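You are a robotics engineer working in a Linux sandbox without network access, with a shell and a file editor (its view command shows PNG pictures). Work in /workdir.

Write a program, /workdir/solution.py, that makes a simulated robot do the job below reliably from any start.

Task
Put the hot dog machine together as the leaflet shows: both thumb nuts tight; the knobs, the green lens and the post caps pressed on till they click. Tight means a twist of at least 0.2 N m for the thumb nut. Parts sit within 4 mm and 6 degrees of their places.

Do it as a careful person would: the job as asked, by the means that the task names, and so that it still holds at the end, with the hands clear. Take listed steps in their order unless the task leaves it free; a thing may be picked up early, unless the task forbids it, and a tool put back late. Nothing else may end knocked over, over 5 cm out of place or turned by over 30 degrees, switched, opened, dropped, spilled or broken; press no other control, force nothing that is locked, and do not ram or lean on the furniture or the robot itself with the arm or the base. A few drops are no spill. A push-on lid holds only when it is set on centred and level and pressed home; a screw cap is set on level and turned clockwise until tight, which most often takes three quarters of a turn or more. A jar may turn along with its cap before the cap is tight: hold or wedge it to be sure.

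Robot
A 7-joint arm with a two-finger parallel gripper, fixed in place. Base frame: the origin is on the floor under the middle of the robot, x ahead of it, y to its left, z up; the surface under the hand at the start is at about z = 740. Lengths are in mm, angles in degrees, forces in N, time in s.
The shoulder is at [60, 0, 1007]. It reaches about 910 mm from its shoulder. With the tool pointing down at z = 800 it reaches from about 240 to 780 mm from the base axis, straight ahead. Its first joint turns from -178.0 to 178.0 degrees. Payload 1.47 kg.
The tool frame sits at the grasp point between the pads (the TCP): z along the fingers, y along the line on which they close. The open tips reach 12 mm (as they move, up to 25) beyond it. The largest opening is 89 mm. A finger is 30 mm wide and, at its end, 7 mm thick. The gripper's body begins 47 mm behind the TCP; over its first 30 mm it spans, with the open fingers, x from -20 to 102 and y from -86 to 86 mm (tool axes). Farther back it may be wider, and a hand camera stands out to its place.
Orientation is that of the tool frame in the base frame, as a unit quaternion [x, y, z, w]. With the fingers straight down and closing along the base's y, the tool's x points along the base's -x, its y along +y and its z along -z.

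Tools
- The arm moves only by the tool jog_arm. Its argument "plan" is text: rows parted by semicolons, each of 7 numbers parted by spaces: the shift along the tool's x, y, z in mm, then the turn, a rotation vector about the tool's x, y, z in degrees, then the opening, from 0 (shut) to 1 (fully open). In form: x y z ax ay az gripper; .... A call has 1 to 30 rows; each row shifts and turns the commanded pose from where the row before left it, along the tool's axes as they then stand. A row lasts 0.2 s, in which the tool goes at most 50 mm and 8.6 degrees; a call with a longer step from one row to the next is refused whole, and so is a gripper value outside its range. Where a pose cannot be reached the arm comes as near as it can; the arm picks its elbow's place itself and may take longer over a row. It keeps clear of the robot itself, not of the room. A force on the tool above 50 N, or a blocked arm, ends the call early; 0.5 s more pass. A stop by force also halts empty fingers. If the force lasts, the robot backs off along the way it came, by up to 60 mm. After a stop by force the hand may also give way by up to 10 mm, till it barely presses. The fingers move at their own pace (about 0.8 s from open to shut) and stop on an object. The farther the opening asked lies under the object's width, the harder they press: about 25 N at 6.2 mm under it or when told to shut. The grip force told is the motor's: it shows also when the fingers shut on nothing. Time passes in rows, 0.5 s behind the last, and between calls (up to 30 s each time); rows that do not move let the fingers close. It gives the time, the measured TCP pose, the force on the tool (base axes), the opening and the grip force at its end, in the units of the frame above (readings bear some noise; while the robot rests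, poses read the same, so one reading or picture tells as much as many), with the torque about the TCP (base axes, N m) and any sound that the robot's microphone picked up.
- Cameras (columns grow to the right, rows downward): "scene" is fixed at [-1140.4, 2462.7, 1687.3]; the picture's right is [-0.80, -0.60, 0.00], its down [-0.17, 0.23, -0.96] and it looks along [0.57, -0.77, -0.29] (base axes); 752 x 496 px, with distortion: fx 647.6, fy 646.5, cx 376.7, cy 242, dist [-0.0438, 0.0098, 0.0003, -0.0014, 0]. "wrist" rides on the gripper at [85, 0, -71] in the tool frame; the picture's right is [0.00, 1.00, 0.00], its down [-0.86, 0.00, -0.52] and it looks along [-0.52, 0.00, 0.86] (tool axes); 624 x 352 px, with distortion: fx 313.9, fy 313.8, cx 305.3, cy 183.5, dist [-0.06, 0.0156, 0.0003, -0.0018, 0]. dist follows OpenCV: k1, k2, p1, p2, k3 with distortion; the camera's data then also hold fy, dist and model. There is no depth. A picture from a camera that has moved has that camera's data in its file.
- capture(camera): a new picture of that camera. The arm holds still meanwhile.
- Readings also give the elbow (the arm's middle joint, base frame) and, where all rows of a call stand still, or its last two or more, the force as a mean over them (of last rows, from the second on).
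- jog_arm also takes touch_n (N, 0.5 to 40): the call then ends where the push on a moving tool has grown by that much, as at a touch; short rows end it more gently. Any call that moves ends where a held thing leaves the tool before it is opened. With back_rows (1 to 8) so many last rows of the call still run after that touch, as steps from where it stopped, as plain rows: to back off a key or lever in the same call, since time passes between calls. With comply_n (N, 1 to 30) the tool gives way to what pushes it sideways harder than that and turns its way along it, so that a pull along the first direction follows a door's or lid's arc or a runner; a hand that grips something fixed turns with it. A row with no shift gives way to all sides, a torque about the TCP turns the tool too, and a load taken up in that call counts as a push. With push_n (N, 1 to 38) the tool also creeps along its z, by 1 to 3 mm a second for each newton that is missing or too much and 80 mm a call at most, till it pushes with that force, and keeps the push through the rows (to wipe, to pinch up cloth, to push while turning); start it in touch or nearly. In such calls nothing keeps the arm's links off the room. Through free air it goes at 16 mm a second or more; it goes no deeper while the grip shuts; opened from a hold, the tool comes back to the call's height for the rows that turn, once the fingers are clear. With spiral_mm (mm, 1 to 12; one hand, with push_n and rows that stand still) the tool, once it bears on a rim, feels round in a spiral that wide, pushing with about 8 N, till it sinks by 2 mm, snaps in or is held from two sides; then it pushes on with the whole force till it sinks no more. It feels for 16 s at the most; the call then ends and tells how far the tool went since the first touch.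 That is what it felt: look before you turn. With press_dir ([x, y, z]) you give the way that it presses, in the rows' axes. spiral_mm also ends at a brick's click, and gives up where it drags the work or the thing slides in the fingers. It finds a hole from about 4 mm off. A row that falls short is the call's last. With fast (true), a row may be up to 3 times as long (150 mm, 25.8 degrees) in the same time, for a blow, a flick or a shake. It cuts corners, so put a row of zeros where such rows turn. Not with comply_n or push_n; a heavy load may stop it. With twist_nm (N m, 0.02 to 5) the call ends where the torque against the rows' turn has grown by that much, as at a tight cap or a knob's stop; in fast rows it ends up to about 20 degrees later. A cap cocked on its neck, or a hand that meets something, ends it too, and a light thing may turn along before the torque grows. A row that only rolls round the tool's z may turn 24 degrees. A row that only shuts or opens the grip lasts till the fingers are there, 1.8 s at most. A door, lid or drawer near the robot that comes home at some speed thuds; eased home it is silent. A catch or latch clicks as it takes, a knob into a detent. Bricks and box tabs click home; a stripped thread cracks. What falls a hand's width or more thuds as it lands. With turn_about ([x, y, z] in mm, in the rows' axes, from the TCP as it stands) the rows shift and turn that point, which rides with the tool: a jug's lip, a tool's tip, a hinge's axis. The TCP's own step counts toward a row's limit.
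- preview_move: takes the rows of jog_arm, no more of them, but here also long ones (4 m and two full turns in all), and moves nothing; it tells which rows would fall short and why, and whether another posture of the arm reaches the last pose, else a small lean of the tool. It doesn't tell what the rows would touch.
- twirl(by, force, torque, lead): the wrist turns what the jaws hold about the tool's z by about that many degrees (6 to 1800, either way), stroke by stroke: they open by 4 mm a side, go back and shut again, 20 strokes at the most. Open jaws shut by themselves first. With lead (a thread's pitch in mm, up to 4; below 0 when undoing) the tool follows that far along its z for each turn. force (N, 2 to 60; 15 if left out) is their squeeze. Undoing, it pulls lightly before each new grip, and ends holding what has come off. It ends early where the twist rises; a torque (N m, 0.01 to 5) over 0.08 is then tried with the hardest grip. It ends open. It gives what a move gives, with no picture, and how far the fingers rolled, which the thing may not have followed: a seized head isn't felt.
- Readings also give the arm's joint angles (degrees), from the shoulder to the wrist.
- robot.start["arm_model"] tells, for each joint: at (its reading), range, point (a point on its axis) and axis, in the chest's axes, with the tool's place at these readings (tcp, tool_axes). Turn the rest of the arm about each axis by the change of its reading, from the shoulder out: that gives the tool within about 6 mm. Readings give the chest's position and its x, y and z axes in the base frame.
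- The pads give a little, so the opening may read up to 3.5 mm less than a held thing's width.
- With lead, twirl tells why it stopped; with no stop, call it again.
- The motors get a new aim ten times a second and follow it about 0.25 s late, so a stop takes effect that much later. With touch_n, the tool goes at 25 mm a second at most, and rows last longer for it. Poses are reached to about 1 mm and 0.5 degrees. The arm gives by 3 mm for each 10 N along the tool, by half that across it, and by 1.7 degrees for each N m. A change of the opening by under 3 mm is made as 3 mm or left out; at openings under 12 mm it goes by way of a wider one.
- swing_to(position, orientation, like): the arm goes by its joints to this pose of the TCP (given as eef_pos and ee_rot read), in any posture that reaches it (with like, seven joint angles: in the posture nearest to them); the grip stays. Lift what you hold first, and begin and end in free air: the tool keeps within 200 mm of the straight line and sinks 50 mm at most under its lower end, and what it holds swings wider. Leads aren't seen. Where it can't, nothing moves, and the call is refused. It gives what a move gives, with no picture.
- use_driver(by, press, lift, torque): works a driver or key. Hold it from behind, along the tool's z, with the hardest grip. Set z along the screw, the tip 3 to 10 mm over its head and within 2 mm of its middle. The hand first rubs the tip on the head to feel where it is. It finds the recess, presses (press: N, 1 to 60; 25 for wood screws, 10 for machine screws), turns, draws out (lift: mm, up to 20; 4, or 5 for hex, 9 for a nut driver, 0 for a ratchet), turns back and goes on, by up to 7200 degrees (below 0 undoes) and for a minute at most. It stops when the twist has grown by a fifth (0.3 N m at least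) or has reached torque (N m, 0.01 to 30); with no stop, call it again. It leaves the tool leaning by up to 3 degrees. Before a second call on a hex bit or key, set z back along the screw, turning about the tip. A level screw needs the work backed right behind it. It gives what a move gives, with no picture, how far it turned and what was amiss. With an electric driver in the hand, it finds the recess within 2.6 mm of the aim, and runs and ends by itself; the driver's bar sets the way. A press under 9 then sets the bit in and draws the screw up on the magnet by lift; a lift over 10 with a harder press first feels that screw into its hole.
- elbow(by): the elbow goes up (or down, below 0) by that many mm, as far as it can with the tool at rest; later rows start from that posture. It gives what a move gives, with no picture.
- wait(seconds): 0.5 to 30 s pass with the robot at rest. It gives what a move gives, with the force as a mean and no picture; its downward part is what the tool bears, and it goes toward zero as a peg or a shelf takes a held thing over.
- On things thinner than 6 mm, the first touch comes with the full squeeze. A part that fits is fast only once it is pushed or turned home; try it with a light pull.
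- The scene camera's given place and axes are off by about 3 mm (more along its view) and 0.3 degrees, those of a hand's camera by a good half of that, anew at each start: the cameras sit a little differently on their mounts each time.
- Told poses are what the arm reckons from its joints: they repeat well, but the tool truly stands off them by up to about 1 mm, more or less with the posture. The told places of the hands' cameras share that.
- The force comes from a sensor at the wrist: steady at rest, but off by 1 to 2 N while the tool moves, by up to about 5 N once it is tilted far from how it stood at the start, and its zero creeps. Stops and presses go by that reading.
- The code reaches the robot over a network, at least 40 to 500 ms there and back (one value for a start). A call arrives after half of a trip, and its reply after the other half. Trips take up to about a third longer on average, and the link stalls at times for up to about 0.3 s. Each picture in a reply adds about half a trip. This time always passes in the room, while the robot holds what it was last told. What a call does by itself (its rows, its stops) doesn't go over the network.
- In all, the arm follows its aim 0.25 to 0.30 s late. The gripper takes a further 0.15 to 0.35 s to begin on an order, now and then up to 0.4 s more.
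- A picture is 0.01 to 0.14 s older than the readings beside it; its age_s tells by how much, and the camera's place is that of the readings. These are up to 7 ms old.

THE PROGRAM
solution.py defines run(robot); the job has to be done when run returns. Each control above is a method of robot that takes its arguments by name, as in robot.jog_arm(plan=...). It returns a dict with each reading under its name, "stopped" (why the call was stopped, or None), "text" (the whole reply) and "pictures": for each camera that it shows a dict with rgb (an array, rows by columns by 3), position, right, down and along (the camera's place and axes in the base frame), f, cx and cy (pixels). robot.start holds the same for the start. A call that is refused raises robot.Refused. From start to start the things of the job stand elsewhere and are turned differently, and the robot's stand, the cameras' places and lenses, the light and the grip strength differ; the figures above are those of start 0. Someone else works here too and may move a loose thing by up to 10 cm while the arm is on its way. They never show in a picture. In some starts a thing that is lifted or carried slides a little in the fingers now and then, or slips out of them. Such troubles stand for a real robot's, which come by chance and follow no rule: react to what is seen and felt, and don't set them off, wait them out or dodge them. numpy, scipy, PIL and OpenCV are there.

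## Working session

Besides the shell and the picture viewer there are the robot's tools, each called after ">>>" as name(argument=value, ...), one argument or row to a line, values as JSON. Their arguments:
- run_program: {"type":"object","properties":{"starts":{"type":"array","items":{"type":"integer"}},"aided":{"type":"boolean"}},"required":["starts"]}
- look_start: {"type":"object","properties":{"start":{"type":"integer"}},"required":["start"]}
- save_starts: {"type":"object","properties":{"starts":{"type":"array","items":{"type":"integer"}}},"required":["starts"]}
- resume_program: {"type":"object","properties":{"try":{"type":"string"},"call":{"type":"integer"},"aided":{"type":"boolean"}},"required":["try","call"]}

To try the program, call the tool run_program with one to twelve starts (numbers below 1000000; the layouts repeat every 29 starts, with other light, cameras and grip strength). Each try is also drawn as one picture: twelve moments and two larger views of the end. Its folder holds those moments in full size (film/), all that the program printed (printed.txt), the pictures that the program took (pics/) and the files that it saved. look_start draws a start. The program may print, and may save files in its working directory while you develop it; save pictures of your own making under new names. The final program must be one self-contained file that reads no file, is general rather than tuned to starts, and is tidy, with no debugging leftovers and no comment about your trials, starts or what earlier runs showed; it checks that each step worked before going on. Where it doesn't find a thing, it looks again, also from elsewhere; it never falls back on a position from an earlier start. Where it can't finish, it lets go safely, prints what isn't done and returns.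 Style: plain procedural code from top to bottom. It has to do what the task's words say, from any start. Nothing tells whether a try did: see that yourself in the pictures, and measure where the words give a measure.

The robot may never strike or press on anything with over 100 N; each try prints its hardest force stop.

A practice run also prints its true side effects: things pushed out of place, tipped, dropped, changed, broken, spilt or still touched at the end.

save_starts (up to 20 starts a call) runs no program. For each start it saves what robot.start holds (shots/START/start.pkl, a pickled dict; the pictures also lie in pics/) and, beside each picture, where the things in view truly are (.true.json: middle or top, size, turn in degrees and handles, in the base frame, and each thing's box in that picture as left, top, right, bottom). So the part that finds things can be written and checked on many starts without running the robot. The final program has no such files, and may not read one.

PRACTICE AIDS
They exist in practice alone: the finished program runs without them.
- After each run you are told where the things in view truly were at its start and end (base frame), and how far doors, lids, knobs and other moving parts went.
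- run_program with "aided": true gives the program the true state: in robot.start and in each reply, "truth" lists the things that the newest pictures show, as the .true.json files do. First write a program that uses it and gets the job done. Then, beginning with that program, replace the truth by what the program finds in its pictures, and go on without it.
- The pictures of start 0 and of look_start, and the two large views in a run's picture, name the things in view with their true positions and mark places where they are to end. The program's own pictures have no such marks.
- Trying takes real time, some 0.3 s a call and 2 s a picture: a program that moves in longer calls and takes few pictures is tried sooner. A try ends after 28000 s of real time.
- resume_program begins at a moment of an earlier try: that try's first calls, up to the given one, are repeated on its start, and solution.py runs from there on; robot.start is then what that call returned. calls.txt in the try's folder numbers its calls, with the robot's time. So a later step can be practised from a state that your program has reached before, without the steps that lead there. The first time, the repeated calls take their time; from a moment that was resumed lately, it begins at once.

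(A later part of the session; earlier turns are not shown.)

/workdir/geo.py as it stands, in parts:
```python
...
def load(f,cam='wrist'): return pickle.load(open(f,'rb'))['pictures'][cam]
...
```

View /workdir/tmp/a.png

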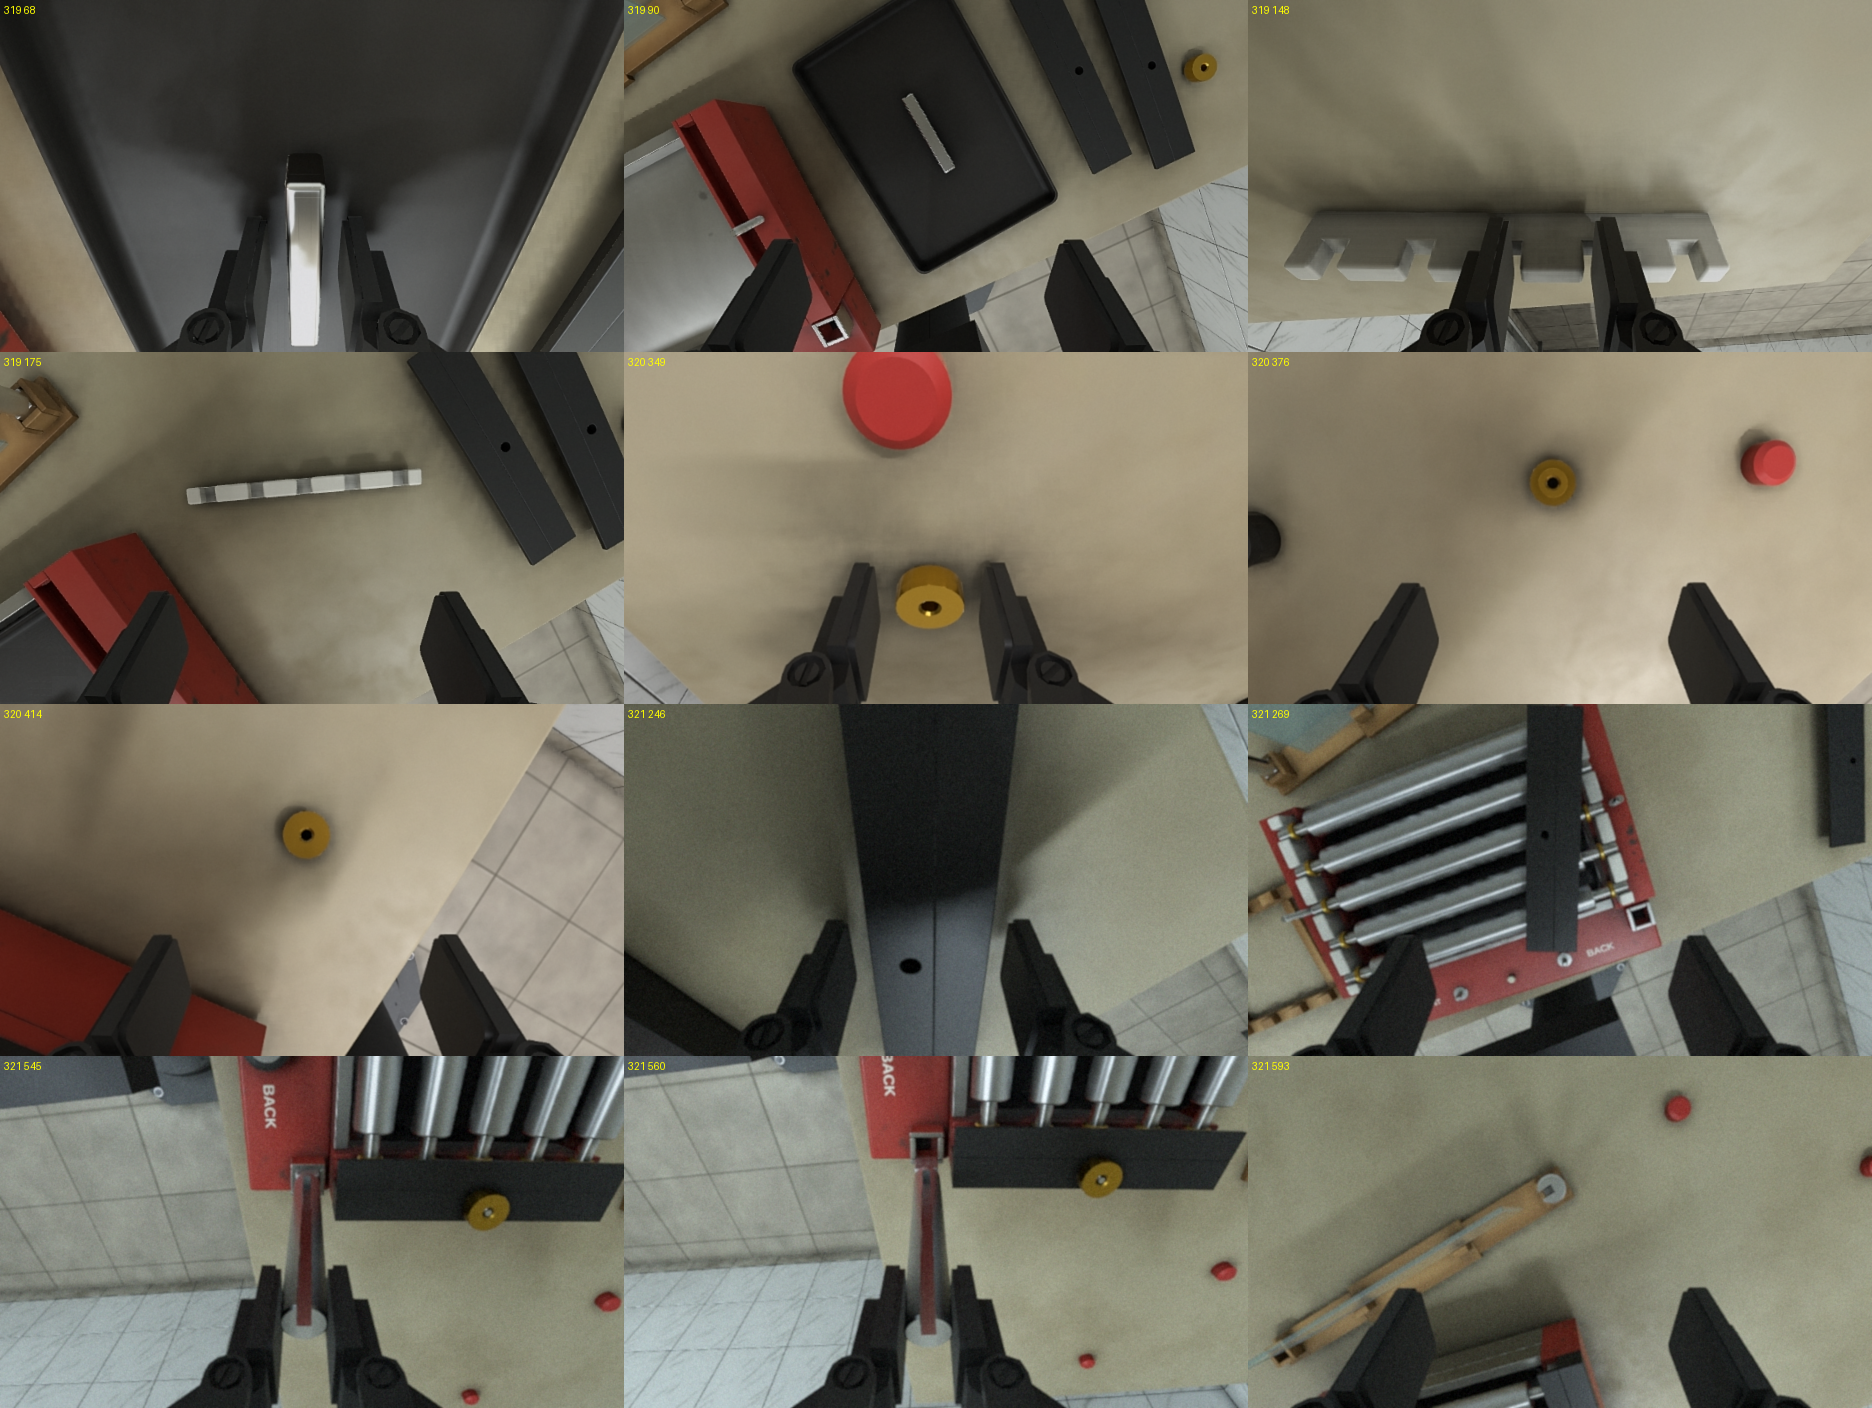

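>>> run_program(
  starts=[322,323,324,325,326,327,328,329,330,331,332,333],
)

```text
start 322: the program ran to its end; ended at 1911 s after 745 calls; force stops 0; side effects: none; picture: runs/056_start322/film.png
truly, at the start (base frame, mm): hot dog machine middle [399.0, 1.0, 800.0], turned -89.0 degrees; grease tray middle [408.0, -282.0, 753.0], turned -1.0 degrees; steel roller middle [403.0, 416.0, 764.0], turned 1.0 degrees; steel roller middle [403.0, 374.0, 764.0], turned 1.0 degrees; steel roller middle [403.0, 330.0, 764.0], turned 1.0 degrees; steel roller middle [404.0, 284.0, 764.0], turned 1.0 degrees; steel roller middle [404.0, 240.0, 764.0], turned 1.0 degrees; bearing strip middle [354.0, 496.0, 754.0], turned 88.0 degrees; bearing cover middle [374.0, -408.0, 751.0], turned -93.0 degrees; guard post middle [572.0, 148.0, 823.0], turned 93.0 degrees; bearing strip middle [353.0, 568.0, 754.0], turned 113.0 degrees; bearing cover middle [373.0, -486.0, 751.0], turned -92.0 degrees; guard post middle [591.0, -226.0, 823.0], turned -87.0 degrees; guard pane middle [584.0, -39.0, 804.0], turned -87.0 degrees; thumb nut middle [796.0, -248.0, 747.0], turned 29.0 degrees; heat knob middle [555.0, -420.0, 750.0], turned -3.0 degrees
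truly, at the end (base frame, mm): hot dog machine middle [398.0, 1.0, 800.0], turned -89.0 degrees; grease tray middle [432.0, 2.0, 803.0], turned -89.0 degrees; steel roller middle [503.0, 4.0, 835.0], turned -89.0 degrees; steel roller middle [466.0, 3.0, 835.0], turned -89.0 degrees; steel roller middle [431.0, 3.0, 835.0], turned -89.0 degrees; steel roller middle [395.0, 2.0, 835.0], turned -89.0 degrees; steel roller middle [359.0, 2.0, 835.0], turned -89.0 degrees; bearing cover middle [430.0, 146.0, 836.0], turned 91.0 degrees; guard post middle [317.0, 148.0, 870.0], turned 91.0 degrees; bearing strip middle [429.0, 137.0, 829.0], turned 91.0 degrees; bearing cover middle [433.0, -142.0, 836.0], turned -90.0 degrees; guard post middle [320.0, -148.0, 870.0], turned -89.0 degrees; guard pane middle [318.0, 1.0, 877.0], turned -89.0 degrees; thumb nut middle [432.0, -149.0, 855.0], turned -94.0 degrees; heat knob middle [292.0, 60.0, 807.0], turned 58.0 degrees; post cap middle [320.0, -148.0, 945.0], turned -179.0 degrees
Trouble: the arm was stopped on its way
Trouble: the arm was stopped on its way
Trouble: the arm was stopped on its way
Trouble: the nut is not where it was
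Trouble: the arm was stopped on its way
The hot dog machine is put together.

start 323: the program ran to its end; ended at 1485 s after 522 calls; force stops 0; side effects: none; picture: runs/056_start323/film.png
truly, at the start (base frame, mm): hot dog machine middle [424.0, 8.0, 800.0], turned -94.0 degrees; grease tray middle [381.0, -274.0, 753.0], turned 4.0 degrees; steel roller middle [472.0, 410.0, 764.0], turned -1.0 degrees; steel roller middle [472.0, 368.0, 764.0], turned -1.0 degrees; steel roller middle [471.0, 324.0, 764.0], turned -1.0 degrees; steel roller middle [470.0, 278.0, 764.0], turned -1.0 degrees; steel roller middle [470.0, 234.0, 764.0], turned -1.0 degrees; bearing strip middle [398.0, 484.0, 754.0], turned -97.0 degrees; bearing cover middle [397.0, -408.0, 751.0], turned -96.0 degrees; guard post middle [626.0, 179.0, 823.0], turned 88.0 degrees; bearing strip middle [475.0, 558.0, 754.0], turned 99.0 degrees; bearing cover middle [350.0, -502.0, 751.0], turned -79.0 degrees; guard post middle [612.0, -194.0, 823.0], turned -92.0 degrees; guard pane middle [621.0, -8.0, 804.0], turned -92.0 degrees; heat knob middle [572.0, -469.0, 750.0], turned 162.0 degrees; heat knob middle [565.0, -317.0, 750.0], turned 23.0 degrees
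truly, at the end (base frame, mm): hot dog machine middle [424.0, 8.0, 800.0], turned -94.0 degrees; grease tray middle [456.0, 5.0, 803.0], turned 85.0 degrees; steel roller middle [491.0, 2.0, 835.0], turned 86.0 degrees; steel roller middle [455.0, 5.0, 835.0], turned 86.0 degrees; steel roller middle [419.0, 8.0, 835.0], turned 86.0 degrees; steel roller middle [384.0, 11.0, 835.0], turned 86.0 degrees; steel roller middle [527.0, 0.0, 835.0], turned 86.0 degrees; bearing cover middle [468.0, 149.0, 836.0], turned 86.0 degrees; guard post middle [355.0, 162.0, 870.0], turned 85.0 degrees; bearing strip middle [467.0, 141.0, 829.0], turned 85.0 degrees; bearing cover middle [446.0, -138.0, 836.0], turned -94.0 degrees; guard post middle [332.0, -134.0, 870.0], turned -94.0 degrees; guard pane middle [343.0, 13.0, 877.0], turned -95.0 degrees; thumb nut middle [468.0, 156.0, 855.0], turned 17.0 degrees; heat knob middle [314.0, -44.0, 807.0], turned -159.0 degrees; post cap middle [332.0, -134.0, 945.0], turned 9.0 degrees
The hot dog machine is put together.

start 324: the program ran to its end; ended at 1512 s after 543 calls; force stops 0; side effects: none; picture: runs/056_start324/film.png
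truly, at the start (base frame, mm): hot dog machine middle [345.0, -201.0, 800.0], turned 44.0 degrees; grease tray middle [157.0, -400.0, 753.0], turned -46.0 degrees; steel roller middle [694.0, 42.0, 764.0], turned -58.0 degrees; steel roller middle [659.0, 20.0, 764.0], turned -58.0 degrees; steel roller middle [621.0, -3.0, 764.0], turned -58.0 degrees; steel roller middle [582.0, -28.0, 764.0], turned -58.0 degrees; steel roller middle [545.0, -51.0, 764.0], turned -58.0 degrees; bearing strip middle [785.0, 159.0, 754.0], turned -138.0 degrees; bearing cover middle [33.0, -483.0, 751.0], turned -122.0 degrees; guard post middle [631.0, -225.0, 823.0], turned 45.0 degrees; bearing strip middle [849.0, 6.0, 754.0], turned -129.0 degrees; bearing cover middle [3.0, -692.0, 751.0], turned 35.0 degrees; guard post middle [366.0, -489.0, 823.0], turned -135.0 degrees; guard pane middle [500.0, -359.0, 804.0], turned -135.0 degrees; heat knob middle [351.0, -607.0, 750.0], turned 9.0 degrees; post cap middle [346.0, -699.0, 748.0], turned 119.0 degrees
truly, at the end (base frame, mm): hot dog machine middle [345.0, -201.0, 800.0], turned 44.0 degrees; grease tray middle [322.0, -178.0, 803.0], turned 44.0 degrees; steel roller middle [273.0, -126.0, 835.0], turned 44.0 degrees; steel roller middle [298.0, -152.0, 835.0], turned 44.0 degrees; steel roller middle [323.0, -178.0, 835.0], turned 44.0 degrees; steel roller middle [348.0, -203.0, 835.0], turned 44.0 degrees; steel roller middle [372.0, -230.0, 835.0], turned 44.0 degrees; bearing strip middle [225.0, -271.0, 829.0], turned -136.0 degrees; bearing cover middle [218.0, -276.0, 836.0], turned -136.0 degrees; guard post middle [507.0, -157.0, 870.0], turned 44.0 degrees; bearing cover middle [426.0, -77.0, 836.0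], turned 44.0 degrees; guard post middle [293.0, -361.0, 870.0], turned -136.0 degrees; guard pane middle [400.0, -258.0, 877.0], turned -136.0 degrees; thumb nut middle [431.0, -73.0, 855.0], turned 111.0 degrees; heat knob middle [374.0, -318.0, 807.0], turned 28.0 degrees; post cap middle [507.0, -157.0, 945.0], turned 161.0 degrees
Trouble: the cover is not where it was
The hot dog machine is put together.

start 325: the program ran to its end; ended at 1690 s after 541 calls; force stops 0; side effects: none; picture: runs/056_start325/film.png
truly, at the start (base frame, mm): hot dog machine middle [404.0, 11.0, 800.0], turned -86.0 degrees; grease tray middle [413.0, -272.0, 753.0], turned 5.0 degrees; steel roller middle [435.0, 407.0, 764.0], turned 0.0 degrees; steel roller middle [435.0, 365.0, 764.0], turned 0.0 degrees; steel roller middle [435.0, 321.0, 764.0], turned 0.0 degrees; steel roller middle [435.0, 275.0, 764.0], turned 0.0 degrees; steel roller middle [435.0, 231.0, 764.0], turned 0.0 degrees; bearing strip middle [294.0, 573.0, 754.0], turned 0.0 degrees; bearing cover middle [434.0, -411.0, 751.0], turned -97.0 degrees; guard post middle [619.0, 217.0, 823.0], turned 91.0 degrees; bearing strip middle [541.0, 519.0, 754.0], turned 98.0 degrees; bearing cover middle [395.0, -496.0, 751.0], turned -94.0 degrees; guard post middle [624.0, -157.0, 823.0], turned -89.0 degrees; guard pane middle [624.0, 30.0, 804.0], turned -89.0 degrees; post cap middle [755.0, -218.0, 748.0], turned 136.0 degrees; lamp lens middle [606.0, 408.0, 747.0], turned -72.0 degrees
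truly, at the end (base frame, mm): hot dog machine middle [404.0, 11.0, 800.0], turned -86.0 degrees; grease tray middle [437.0, 13.0, 803.0], turned -86.0 degrees; steel roller middle [471.0, 17.0, 835.0], turned -86.0 degrees; steel roller middle [435.0, 14.0, 835.0], turned -86.0 degrees; steel roller middle [399.0, 11.0, 835.0], turned -86.0 degrees; steel roller middle [364.0, 8.0, 835.0], turned -86.0 degrees; steel roller middle [507.0, 18.0, 835.0], turned -86.0 degrees; bearing strip middle [426.0, 148.0, 829.0], turned -86.0 degrees; bearing cover middle [426.0, 157.0, 836.0], turned 94.0 degrees; guard post middle [313.0, 153.0, 870.0], turned 94.0 degrees; bearing cover middle [448.0, -130.0, 836.0], turned -86.0 degrees; guard post middle [335.0, -143.0, 870.0], turned -86.0 degrees; guard pane middle [324.0, 6.0, 877.0], turned 94.0 degrees; thumb nut middle [448.0, -137.0, 855.0], turned -164.0 degrees; heat knob middle [294.0, 63.0, 807.0], turned -114.0 degrees; post cap middle [335.0, -143.0, 945.0], turned -143.0 degrees
The hot dog machine is put together.

start 326: the program ran to its end; ended at 1618 s after 581 calls; force stops 0; side effects: none; picture: runs/056_start326/film.png
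truly, at the start (base frame, mm): hot dog machine middle [394.0, -113.0, 800.0], turned -89.0 degrees; grease tray middle [410.0, -387.0, 753.0], turned -3.0 degrees; steel roller middle [386.0, 287.0, 764.0], turned 11.0 degrees; steel roller middle [394.0, 246.0, 764.0], turned 11.0 degrees; steel roller middle [402.0, 202.0, 764.0], turned 11.0 degrees; steel roller middle [411.0, 157.0, 764.0], turned 11.0 degrees; steel roller middle [419.0, 114.0, 764.0], turned 11.0 degrees; bearing strip middle [340.0, 372.0, 754.0], turned -83.0 degrees; bearing cover middle [444.0, -523.0, 751.0], turned -95.0 degrees; guard post middle [617.0, 89.0, 823.0], turned 89.0 degrees; bearing strip middle [400.0, 490.0, 754.0], turned -134.0 degrees; bearing cover middle [430.0, -670.0, 751.0], turned -29.0 degrees; guard post middle [608.0, -284.0, 823.0], turned -91.0 degrees; guard pane middle [615.0, -98.0, 804.0], turned -91.0 degrees; thumb nut middle [572.0, -549.0, 747.0], turned -103.0 degrees; heat knob middle [657.0, -466.0, 750.0], turned 45.0 degrees
truly, at the end (base frame, mm): hot dog machine middle [394.0, -113.0, 800.0], turned -89.0 degrees; grease tray middle [427.0, -112.0, 803.0], turned -89.0 degrees; steel roller middle [462.0, -112.0, 835.0], turned -89.0 degrees; steel roller middle [425.0, -113.0, 835.0], turned -89.0 degrees; steel roller middle [389.0, -113.0, 835.0], turned -89.0 degrees; steel roller middle [353.0, -114.0, 835.0], turned -89.0 degrees; steel roller middle [497.0, -111.0, 835.0], turned -89.0 degrees; bearing strip middle [423.0, 23.0, 829.0], turned -89.0 degrees; bearing cover middle [423.0, 31.0, 836.0], turned 91.0 degrees; guard post middle [311.0, 33.0, 870.0], turned 91.0 degrees; bearing strip middle [429.0, -248.0, 829.0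], turned 91.0 degrees; bearing cover middle [430.0, -256.0, 836.0], turned -89.0 degrees; guard post middle [317.0, -263.0, 870.0], turned -89.0 degrees; guard pane middle [313.0, -114.0, 877.0], turned -89.0 degrees; thumb nut middle [430.0, -264.0, 855.0], turned 43.0 degrees; heat knob middle [290.0, -176.0, 807.0], turned 46.0 degrees
Trouble: the arm was stopped on its way
The hot dog machine is put together.

start 327: the program ran to its end; ended at 1494 s after 552 calls; force stops 0; side effects: none; picture: runs/056_start327/film.png
truly, at the start (base frame, mm): hot dog machine middle [422.0, 62.0, 800.0], turned -90.0 degrees; grease tray middle [401.0, -230.0, 753.0], turned 0.0 degrees; steel roller middle [435.0, 457.0, 764.0], turned 0.0 degrees; steel roller middle [435.0, 415.0, 764.0], turned 0.0 degrees; steel roller middle [435.0, 371.0, 764.0], turned 0.0 degrees; steel roller middle [435.0, 325.0, 764.0], turned 0.0 degrees; steel roller middle [435.0, 281.0, 764.0], turned 0.0 degrees; bearing strip middle [413.0, 522.0, 754.0], turned -97.0 degrees; bearing cover middle [381.0, -365.0, 751.0], turned -97.0 degrees; guard post middle [609.0, 218.0, 823.0], turned 89.0 degrees; bearing strip middle [486.0, 589.0, 754.0], turned -86.0 degrees; bearing cover middle [415.0, -466.0, 751.0], turned -93.0 degrees; guard post middle [600.0, -156.0, 823.0], turned -91.0 degrees; guard pane middle [607.0, 31.0, 804.0], turned -91.0 degrees; thumb nut middle [739.0, -205.0, 747.0], turned 33.0 degrees; heat knob middle [670.0, 110.0, 750.0], turned 168.0 degrees
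truly, at the end (base frame, mm): hot dog machine middle [422.0, 62.0, 800.0], turned -90.0 degrees; grease tray middle [455.0, 63.0, 803.0], turned 90.0 degrees; steel roller middle [490.0, 62.0, 835.0], turned 90.0 degrees; steel roller middle [453.0, 62.0, 835.0], turned 90.0 degrees; steel roller middle [381.0, 63.0, 835.0], turned 90.0 degrees; steel roller middle [418.0, 62.0, 835.0], turned 90.0 degrees; steel roller middle [526.0, 62.0, 835.0], turned 90.0 degrees; bearing strip middle [453.0, 198.0, 829.0], turned -90.0 degrees; bearing cover middle [453.0, 207.0, 836.0], turned 90.0 degrees; guard post middle [341.0, 210.0, 870.0], turned 90.0 degrees; bearing strip middle [454.0, -73.0, 829.0], turned 90.0 degrees; bearing cover middle [455.0, -81.0, 836.0], turned -90.0 degrees; guard post middle [341.0, -86.0, 870.0], turned -90.0 degrees; guard pane middle [341.0, 62.0, 877.0], turned -90.0 degrees; thumb nut middle [454.0, -89.0, 855.0], turned 11.0 degrees; heat knob middle [316.0, 2.0, 807.0], turned 168.0 degrees
Trouble: the knob is not where it was
The hot dog machine is put together.

start 328: the program ran to its end; ended at 1669 s after 553 calls; force stops 0; side effects: none; picture: runs/056_start328/film.png
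truly, at the start (base frame, mm): hot dog machine middle [395.0, -57.0, 800.0], turned -86.0 degrees; grease tray middle [432.0, -336.0, 753.0], turned 0.0 degrees; steel roller middle [435.0, 357.0, 764.0], turned 0.0 degrees; steel roller middle [387.0, 565.0, 752.0], turned -164.0 degrees; steel roller middle [435.0, 271.0, 764.0], turned 0.0 degrees; steel roller middle [435.0, 225.0, 764.0], turned 0.0 degrees; steel roller middle [435.0, 181.0, 764.0], turned 0.0 degrees; bearing strip middle [386.0, 444.0, 754.0], turned -80.0 degrees; bearing cover middle [380.0, -463.0, 751.0], turned -90.0 degrees; guard post middle [600.0, 115.0, 823.0], turned 100.0 degrees; bearing strip middle [649.0, 374.0, 754.0], turned 173.0 degrees; bearing cover middle [314.0, -598.0, 751.0], turned -176.0 degrees; guard post middle [664.0, -253.0, 823.0], turned -80.0 degrees; guard pane middle [634.0, -69.0, 804.0], turned -80.0 degrees; heat knob middle [593.0, -486.0, 750.0], turned 52.0 degrees; post cap middle [394.0, -520.0, 748.0], turned 173.0 degrees
truly, at the end (base frame, mm): hot dog machine middle [395.0, -57.0, 800.0], turned -86.0 degrees; grease tray middle [429.0, -55.0, 803.0], turned 94.0 degrees; steel roller middle [391.0, -58.0, 835.0], turned -86.0 degrees; steel roller middle [355.0, -60.0, 835.0], turned 94.0 degrees; steel roller middle [427.0, -55.0, 835.0], turned -86.0 degrees; steel roller middle [463.0, -53.0, 835.0], turned -86.0 degrees; steel roller middle [499.0, -50.0, 835.0], turned -86.0 degrees; bearing strip middle [419.0, 80.0, 829.0], turned -86.0 degrees; bearing cover middle [419.0, 88.0, 836.0], turned 94.0 degrees; guard post middle [306.0, 85.0, 870.0], turned 94.0 degrees; bearing strip middle [436.0, -190.0, 829.0], turned 94.0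 degrees; bearing cover middle [438.0, -199.0, 836.0], turned -86.0 degrees; guard post middle [325.0, -210.0, 870.0], turned -86.0 degrees; guard pane middle [315.0, -62.0, 877.0], turned -86.0 degrees; thumb nut middle [418.0, 95.0, 855.0], turned -137.0 degrees; heat knob middle [286.0, -4.0, 807.0], turned -47.0 degrees
Trouble: the fingers missed the tray
The hot dog machine is put together.

start 329: the program ran to its end; ended at 1631 s after 627 calls; force stops 0; side effects: none; picture: runs/056_start329/film.png
truly, at the start (base frame, mm): hot dog machine middle [360.0, -98.0, 800.0], turned -95.0 degrees; grease tray middle [363.0, -385.0, 753.0], turned -3.0 degrees; steel roller middle [343.0, 309.0, 764.0], turned -7.0 degrees; steel roller middle [338.0, 268.0, 764.0], turned -7.0 degrees; steel roller middle [333.0, 224.0, 764.0], turned -7.0 degrees; steel roller middle [327.0, 179.0, 764.0], turned -7.0 degrees; steel roller middle [321.0, 135.0, 764.0], turned -7.0 degrees; bearing strip middle [322.0, 383.0, 754.0], turned -90.0 degrees; bearing cover middle [332.0, -519.0, 751.0], turned -88.0 degrees; guard post middle [566.0, 53.0, 823.0], turned 86.0 degrees; bearing strip middle [290.0, 502.0, 754.0], turned -51.0 degrees; bearing cover middle [339.0, -591.0, 751.0], turned 90.0 degrees; guard post middle [543.0, -320.0, 823.0], turned -94.0 degrees; guard pane middle [557.0, -134.0, 804.0], turned -94.0 degrees; heat knob middle [661.0, -213.0, 750.0], turned -170.0 degrees; post cap middle [508.0, -558.0, 748.0], turned 104.0 degrees
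truly, at the end (base frame, mm): hot dog machine middle [360.0, -98.0, 800.0], turned -95.0 degrees; grease tray middle [393.0, -101.0, 803.0], turned -94.0 degrees; steel roller middle [427.0, -104.0, 835.0], turned -94.0 degrees; steel roller middle [392.0, -101.0, 835.0], turned -94.0 degrees; steel roller middle [355.0, -97.0, 835.0], turned -94.0 degrees; steel roller middle [320.0, -95.0, 835.0], turned -94.0 degrees; steel roller middle [463.0, -107.0, 835.0], turned -94.0 degrees; bearing strip middle [382.0, -236.0, 829.0], turned -95.0 degrees; bearing cover middle [380.0, -244.0, 836.0], turned -95.0 degrees; guard post middle [291.0, 56.0, 870.0], turned 86.0 degrees; bearing strip middle [402.0, 34.0, 829.0], turned -95.0 degrees; bearing cover middle [404.0, 42.0, 836.0], turned 86.0 degrees; guard post middle [268.0, -240.0, 870.0], turned -95.0 degrees; guard pane middle [280.0, -92.0, 877.0], turned -95.0 degrees; thumb nut middle [404.0, 50.0, 855.0], turned 19.0 degrees; heat knob middle [259.0, -30.0, 807.0], turned -149.0 degrees
Trouble: the arm was stopped on its way
Trouble: the knob is not where it was
The hot dog machine is put together.

start 330: the program ran to its end; ended at 1468 s after 542 calls; force stops 0; side effects: none; picture: runs/056_start330/film.png
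truly, at the start (base frame, mm): hot dog machine middle [343.0, 49.0, 800.0], turned -85.0 degrees; grease tray middle [364.0, -228.0, 753.0], turned -3.0 degrees; steel roller middle [405.0, 477.0, 764.0], turned 3.0 degrees; steel roller middle [407.0, 435.0, 764.0], turned 3.0 degrees; steel roller middle [409.0, 391.0, 764.0], turned 3.0 degrees; steel roller middle [412.0, 345.0, 764.0], turned 3.0 degrees; steel roller middle [414.0, 301.0, 764.0], turned 3.0 degrees; bearing strip middle [378.0, 631.0, 754.0], turned -179.0 degrees; bearing cover middle [346.0, -553.0, 751.0], turned -61.0 degrees; guard post middle [535.0, 223.0, 823.0], turned 92.0 degrees; bearing strip middle [279.0, 646.0, 754.0], turned -134.0 degrees; bearing cover middle [334.0, -392.0, 751.0], turned -68.0 degrees; guard post middle [550.0, -150.0, 823.0], turned -88.0 degrees; guard pane middle [545.0, 36.0, 804.0], turned -88.0 degrees; thumb nut middle [684.0, -70.0, 747.0], turned 77.0 degrees; heat knob middle [658.0, -11.0, 750.0], turned -149.0 degrees
truly, at the end (base frame, mm): hot dog machine middle [343.0, 49.0, 800.0], turned -85.0 degrees; grease tray middle [376.0, 52.0, 803.0], turned 95.0 degrees; steel roller middle [447.0, 57.0, 835.0], turned 95.0 degrees; steel roller middle [410.0, 54.0, 835.0], turned 95.0 degrees; steel roller middle [375.0, 51.0, 835.0], turned 95.0 degrees; steel roller middle [339.0, 48.0, 835.0], turned 95.0 degrees; steel roller middle [303.0, 45.0, 835.0], turned 95.0 degrees; bearing strip middle [386.0, -83.0, 829.0], turned -85.0 degrees; bearing cover middle [388.0, -92.0, 836.0], turned -86.0 degrees; guard post middle [251.0, 190.0, 870.0], turned 95.0 degrees; bearing strip middle [364.0, 187.0, 829.0], turned 95.0 degrees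; bearing cover middle [365.0, 195.0, 836.0], turned 95.0 degrees; guard post middle [275.0, -105.0, 870.0], turned -85.0 degrees; guard pane middle [263.0, 43.0, 877.0], turned -85.0 degrees; thumb nut middle [388.0, -99.0, 855.0], turned 46.0 degrees; heat knob middle [233.0, 101.0, 807.0], turned -114.0 degrees
The hot dog machine is put together.

start 331: the program ran to its end; ended at 1596 s after 555 calls; force stops 0; side effects: none; picture: runs/056_start331/film.png
truly, at the start (base frame, mm): hot dog machine middle [399.0, -63.0, 800.0], turned -93.0 degrees; grease tray middle [405.0, -330.0, 753.0], turned 0.0 degrees; steel roller middle [405.0, 336.0, 764.0], turned -3.0 degrees; steel roller middle [402.0, 294.0, 764.0], turned -3.0 degrees; steel roller middle [400.0, 250.0, 764.0], turned -3.0 degrees; steel roller middle [397.0, 204.0, 764.0], turned -3.0 degrees; steel roller middle [395.0, 160.0, 764.0], turned -3.0 degrees; bearing strip middle [379.0, 421.0, 754.0], turned 77.0 degrees; bearing cover middle [379.0, -457.0, 751.0], turned -89.0 degrees; guard post middle [615.0, 140.0, 823.0], turned 93.0 degrees; bearing strip middle [518.0, 562.0, 754.0], turned -130.0 degrees; bearing cover middle [416.0, -611.0, 751.0], turned -16.0 degrees; guard post middle [633.0, -233.0, 823.0], turned -87.0 degrees; guard pane middle [626.0, -47.0, 804.0], turned -87.0 degrees; thumb nut middle [648.0, -378.0, 747.0], turned -66.0 degrees; heat knob middle [538.0, -622.0, 750.0], turned 19.0 degrees
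truly, at the end (base frame, mm): hot dog machine middle [399.0, -63.0, 800.0], turned -93.0 degrees; grease tray middle [431.0, -64.0, 803.0], turned -92.0 degrees; steel roller middle [466.0, -65.0, 835.0], turned -93.0 degrees; steel roller middle [430.0, -64.0, 835.0], turned -93.0 degrees; steel roller middle [394.0, -62.0, 835.0], turned -93.0 degrees; steel roller middle [358.0, -60.0, 835.0], turned -93.0 degrees; steel roller middle [502.0, -67.0, 835.0], turned -92.0 degrees; bearing strip middle [437.0, 71.0, 829.0], turned 87.0 degrees; bearing cover middle [426.0, -209.0, 836.0], turned -93.0 degrees; guard post middle [325.0, 89.0, 870.0], turned 88.0 degrees; bearing cover middle [438.0, 80.0, 836.0], turned 87.0 degrees; guard post middle [312.0, -207.0, 870.0], turned -93.0 degrees; guard pane middle [319.0, -58.0, 877.0], turned -93.0 degrees; thumb nut middle [438.0, 87.0, 855.0], turned -47.0 degrees; heat knob middle [291.0, -118.0, 807.0], turned -178.0 degrees; post cap middle [325.0, 89.0, 945.0], turned -156.0 degrees
The hot dog machine is put together.

start 332: the program ran to its end; ended at 1554 s after 562 calls; force stops 0; side effects: none; picture: runs/056_start332/film.png
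truly, at the start (base frame, mm): hot dog machine middle [419.0, 102.0, 800.0], turned -86.0 degrees; grease tray middle [387.0, -176.0, 753.0], turned -2.0 degrees; steel roller middle [466.0, 519.0, 764.0], turned -1.0 degrees; steel roller middle [465.0, 477.0, 764.0], turned -1.0 degrees; steel roller middle [465.0, 433.0, 764.0], turned -1.0 degrees; steel roller middle [464.0, 387.0, 764.0], turned -1.0 degrees; steel roller middle [463.0, 343.0, 764.0], turned -1.0 degrees; bearing strip middle [386.0, 603.0, 754.0], turned -99.0 degrees; bearing cover middle [410.0, -340.0, 751.0], turned -76.0 degrees; guard post middle [605.0, 286.0, 823.0], turned 90.0 degrees; bearing strip middle [389.0, 668.0, 754.0], turned 77.0 degrees; bearing cover middle [449.0, -467.0, 751.0], turned -108.0 degrees; guard post middle [608.0, -88.0, 823.0], turned -90.0 degrees; guard pane middle [609.0, 99.0, 804.0], turned -90.0 degrees; thumb nut middle [662.0, -311.0, 747.0], turned 169.0 degrees; heat knob middle [578.0, -177.0, 750.0], turned 171.0 degrees
truly, at the end (base frame, mm): hot dog machine middle [419.0, 102.0, 800.0], turned -86.0 degrees; grease tray middle [452.0, 105.0, 803.0], turned 94.0 degrees; steel roller middle [522.0, 110.0, 835.0], turned 94.0 degrees; steel roller middle [486.0, 108.0, 835.0], turned 94.0 degrees; steel roller middle [415.0, 101.0, 835.0], turned 94.0 degrees; steel roller middle [379.0, 99.0, 835.0], turned 94.0 degrees; steel roller middle [452.0, 104.0, 835.0], turned 94.0 degrees; bearing strip middle [441.0, 240.0, 829.0], turned -86.0 degrees; bearing cover middle [464.0, -38.0, 836.0], turned -85.0 degrees; guard post middle [328.0, 244.0, 870.0], turned 94.0 degrees; bearing cover middle [440.0, 249.0, 836.0], turned 94.0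 degrees; guard post middle [350.0, -52.0, 870.0], turned -86.0 degrees; guard pane middle [339.0, 95.0, 877.0], turned -86.0 degrees; thumb nut middle [440.0, 255.0, 855.0], turned -147.0 degrees; heat knob middle [319.0, 34.0, 807.0], turned -169.0 degrees; post cap middle [350.0, -52.0, 945.0], turned -22.0 degrees
The hot dog machine is put together.

start 333: the program ran to its end; ended at 1924 s after 753 calls; force stops 0; side effects: none; picture: runs/056_start333/film.png
truly, at the start (base frame, mm): hot dog machine middle [345.0, 104.0, 800.0], turned -95.0 degrees; grease tray middle [349.0, -189.0, 753.0], turned -3.0 degrees; steel roller middle [445.0, 521.0, 764.0], turned -177.0 degrees; steel roller middle [380.0, 479.0, 764.0], turned 0.0 degrees; steel roller middle [380.0, 435.0, 764.0], turned 0.0 degrees; steel roller middle [381.0, 389.0, 764.0], turned 0.0 degrees; steel roller middle [381.0, 345.0, 764.0], turned 0.0 degrees; bearing strip middle [335.0, 575.0, 754.0], turned -90.0 degrees; bearing cover middle [337.0, -326.0, 751.0], turned -84.0 degrees; guard post middle [536.0, 286.0, 823.0], turned 90.0 degrees; bearing strip middle [359.0, 652.0, 754.0], turned 84.0 degrees; bearing cover middle [365.0, -482.0, 751.0], turned -162.0 degrees; guard post middle [537.0, -88.0, 823.0], turned -90.0 degrees; guard pane middle [539.0, 99.0, 804.0], turned -90.0 degrees; heat knob middle [644.0, 26.0, 750.0], turned -100.0 degrees; post cap middle [672.0, -180.0, 748.0], turned 86.0 degrees
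truly, at the end (base frame, mm): hot dog machine middle [345.0, 104.0, 800.0], turned -95.0 degrees; grease tray middle [378.0, 101.0, 803.0], turned 85.0 degrees; steel roller middle [448.0, 94.0, 835.0], turned -95.0 degrees; steel roller middle [412.0, 98.0, 835.0], turned 85.0 degrees; steel roller middle [376.0, 102.0, 835.0], turned 85.0 degrees; steel roller middle [341.0, 105.0, 835.0], turned 85.0 degrees; steel roller middle [305.0, 108.0, 835.0], turned 85.0 degrees; bearing strip middle [390.0, 236.0, 829.0], turned -96.0 degrees; bearing cover middle [364.0, -41.0, 836.0], turned -95.0 degrees; guard post middle [279.0, 259.0, 870.0], turned 85.0 degrees; bearing cover middle [392.0, 244.0, 836.0], turned 84.0 degrees; guard post middle [251.0, -36.0, 870.0], turned -95.0 degrees; guard pane middle [265.0, 111.0, 877.0], turned -95.0 degrees; heat knob middle [234.0, 55.0, 807.0], turned 99.0 degrees; heat knob middle [246.0, 174.0, 807.0], turned -64.0 degrees; post cap middle [251.0, -36.0, 945.0], turned 96.0 degrees
Trouble: the arm was stopped on its way
Trouble: the arm was stopped on its way
Trouble: the cap is not where it was
Trouble: the arm was stopped on its way
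The hot dog machine is put together.
```

```bash
cd /workdir; python3 - <<'E'
from PIL import Image, ImageDraw
import glob
rs=sorted(glob.glob('runs/056_start*'))
W,H=620,360
M=Image.new('RGB',(3*W,4*H));S=Image.new('RGB',(4*460,3*380))
for i,r in enumerate(rs):
    im=Image.open(r+'/film.png').convert('RGB').crop((640,620,1280,980)).resize((W,H))
    ImageDraw.Draw(im).text((4,4),r[-3:],fill=(255,255,255));M.paste(im,(i%3*W,i//3*H))
    f=Image.open(sorted(glob.glob(r+'/film/11_*'))[0]).convert('RGB');w,h=f.size
    f=f.crop((int(w*.25),int(h*.12),int(w*.78),int(h*.78))).resize((460,380),Image.LANCZOS)
    ImageDraw.Draw(f).text((4,4),r[-3:],fill=(255,255,0));S.paste(f,(i%4*460,i//4*380))
M.save('tmp/a.png');S.save('tmp/b.png')
import json,os
for s in (322,326,329,333):
    r='runs/056_start%d'%s
    fs=sorted(glob.glob(r+'/pics/*_wrist.json'))
    print(s,' '.join('%s(%d,%d,%d)'%(os.path.basename(f)[:3],*json.load(open(f))['position']) for f in fs[19:] if json.load(open(f))['position'][2]<1120))
E
cmp solution.py tmp/final_055.py && cmp solution.py runs/056_start333/solution.py && echo same; grep -nE "open\(|pickle|truth|import " solution.py
```

```text
322 066(495,-284,964) 070(495,-284,844) 089(434,-82,1014) 094(454,610,929) 099(454,611,849) 115(462,490,929) 120(463,492,848) 139(489,241,1002) 159(490,284,1003) 178(490,331,1004) 197(489,375,1003) 215(488,417,1004) 236(460,-410,936) 240(461,-411,846) 258(459,-487,936) 262(461,-488,846) 282(448,-422,992) 285(375,-486,1010) 288(284,-519,991) 291(289,-483,938) 295(289,-483,847) 321(497,-53,1093) 324(470,-145,1112) 327(441,-238,1093) 329(384,-148,1038) 333(385,-143,948) 354(389,-185,991) 358(361,-278,1010) 361(272,-317,991) 364(433,-324,936) 368(434,-323,846) 383(475,-655,898) 387(476,-657,837) 426(675,-246,875) 430(690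,-246,816) 451(716,-213,914) 454(694,-276,956) 458(658,-332,914) 463(595,-381,842) 467(616,-360,790) 484(626,-230,923) 487(615,-296,1026) 490(583,-355,993) 495(608,-437,842) 499(613,-410,790) 517(609,-247,924) 520(604,-313,1027) 523(570,-371,913) 527(609,-399,897) 531(609,-399,837) 568(516,467,887) 572(518,476,827) 594(616,-479,898) 598(616,-479,838) 617(669,-337,822) 621(688,-369,775) 640(491,-220,923) 642(460,-283,936) 644(410,-330,922) 648(504,-355,898) 652(504,-355,837) 671(577,63,1026) 675(578,63,966) 689(391,192,1076) 693(586,-139,1026) 697(588,-139,966) 711(395,-187,1076) 715(323,-230,1075) 718(318,64,1076) 722(598,-122,1038) 726(591,-122,927) 756(377,210,1076) 760(416,-628,898) 764(416,-628,837) 784(344,-229,1077) 787(765,-59,897) 791(766,-59,838)
326 065(495,-388,965) 069(495,-389,844) 088(429,-196,1014) 093(447,386,929) 097(449,386,849) 115(321,567,929) 119(322,567,849) 140(494,174,1002) 159(485,220,1005) 179(486,223,999) 201(469,303,1003) 219(494,172,1001) 240(359,-514,936) 244(359,-516,846) 260(505,-533,885) 265(489,-564,802) 283(471,-541,991) 286(423,-647,1010) 289(315,-651,991) 293(504,-535,910) 298(490,-554,822) 313(362,-675,897) 317(362,-676,837) 357(463,-517,889) 361(471,-521,829) 398(677,286,899) 402(678,285,838) 423(798,-279,897) 427(797,-280,838) 447(695,-503,910) 451(702,-510,850) 472(615,6,1025) 476(615,4,966) 493(395,45,1076) 497(611,-195,1025) 501(610,-198,966) 515(376,-323,1076) 517(319,-347,1076) 520(313,-51,1076) 523(612,-180,1037) 527(614,-181,927) 559(392,56,1076) 563(664,-398,898) 567(663,-400,838) 586(619,-425,823) 590(629,-462,775) 609(411,-340,914) 611(361,-385,997) 614(302,-416,915) 617(379,-321,1077) 620(423,-444,898) 624(423,-444,838)
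329 067(448,-388,964) 071(448,-388,843) 090(385,-184,1014) 095(375,570,929) 100(375,570,849) 119(430,383,929) 123(430,383,848) 142(238,424,985) 145(321,382,1004) 148(385,314,986) 152(383,382,929) 156(384,382,849) 179(411,168,1002) 197(416,214,1003) 215(422,257,1003) 234(428,299,1003) 256(411,165,1000) 277(424,-589,937) 281(423,-588,846) 298(416,-516,937) 302(416,-517,846) 320(537,-432,888) 324(541,-439,830) 365(588,-629,924) 369(617,-659,882) 394(362,-333,914) 396(314,-381,927) 399(255,-412,914) 402(337,-463,898) 406(337,-462,837) 442(723,-95,898) 447(722,-94,837) 466(743,-234,897) 481(665,-193,922) 484(652,-262,966) 488(609,-317,922) 492(726,-302,898) 496(726,-301,837) 515(573,-427,875) 519(589,-427,817) 539(560,-31,1026) 543(561,-31,966) 557(373,76,1076) 562(548,-233,1026) 566(548,-233,965) 583(323,-303,1076) 585(261,-323,1076) 588(285,-27,1076) 592(561,-218,1038) 597(553,-218,927) 634(375,50,1076) 638(555,-476,899) 642(554,-475,837) 661(299,-275,1093) 667(410,-740,919) 671(418,-753,860)
333 066(434,-193,964) 071(434,-193,844) 088(385,184,1015) 095(443,574,929) 100(444,574,848) 117(249,663,929) 122(250,663,849) 140(466,345,1003) 158(465,389,1003) 176(464,436,1003) 196(464,437,1000) 214(503,524,1004) 237(393,-562,937) 241(392,-563,847) 261(415,-55,991) 263(403,-150,1010) 266(344,-227,991) 269(479,-112,937) 274(479,-113,846) 292(423,-316,936) 296(422,-317,845) 310(740,-315,897) 314(740,-316,837) 334(676,-206,914) 337(667,-273,927) 340(637,-331,913) 344(696,-352,898) 348(695,-352,837) 386(275,-574,898) 391(275,-574,837) 431(806,116,898) 435(806,116,837) 456(728,24,898) 460(727,24,838) 483(670,-269,887) 487(662,-265,828) 506(535,198,1025) 510(537,199,966) 525(334,323,1076) 528(537,-1,1026) 532(537,-3,965) 549(335,-51,1076) 552(259,48,1077) 555(287,343,1076) 559(538,184,1038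) 563(540,184,928) 608(328,328,1076) 614(681,-371,898) 629(600,-209,915) 632(586,-274,928) 636(544,-326,915) 642(329,328,1076) 646(660,-317,898) 650(659,-317,838) 659(479,242,1043) 662(519,188,1055) 665(545,127,1042) 677(552,208,915) 680(578,147,928) 683(598,83,915) 688(621,100,918) 692(591,133,881) 716(315,-121,919) 719(329,-212,932) 722(245,-226,919) 727(304,-83,889) 731(304,-91,830) 754(338,-132,915) 756(325,-210,928) 759(232,-205,914) 764(357,293,1076) 768(330,-260,899) 772(330,-261,838) 789(336,-43,1075) 791(754,-201,896) 796(754,-203,836)
same
5:from functools import lru_cache
6:from itertools import islice, product, takewhile
7:from types import SimpleNamespace
9:import cv2
10:import numpy as np
11:from scipy.spatial.transform import Rotation
```

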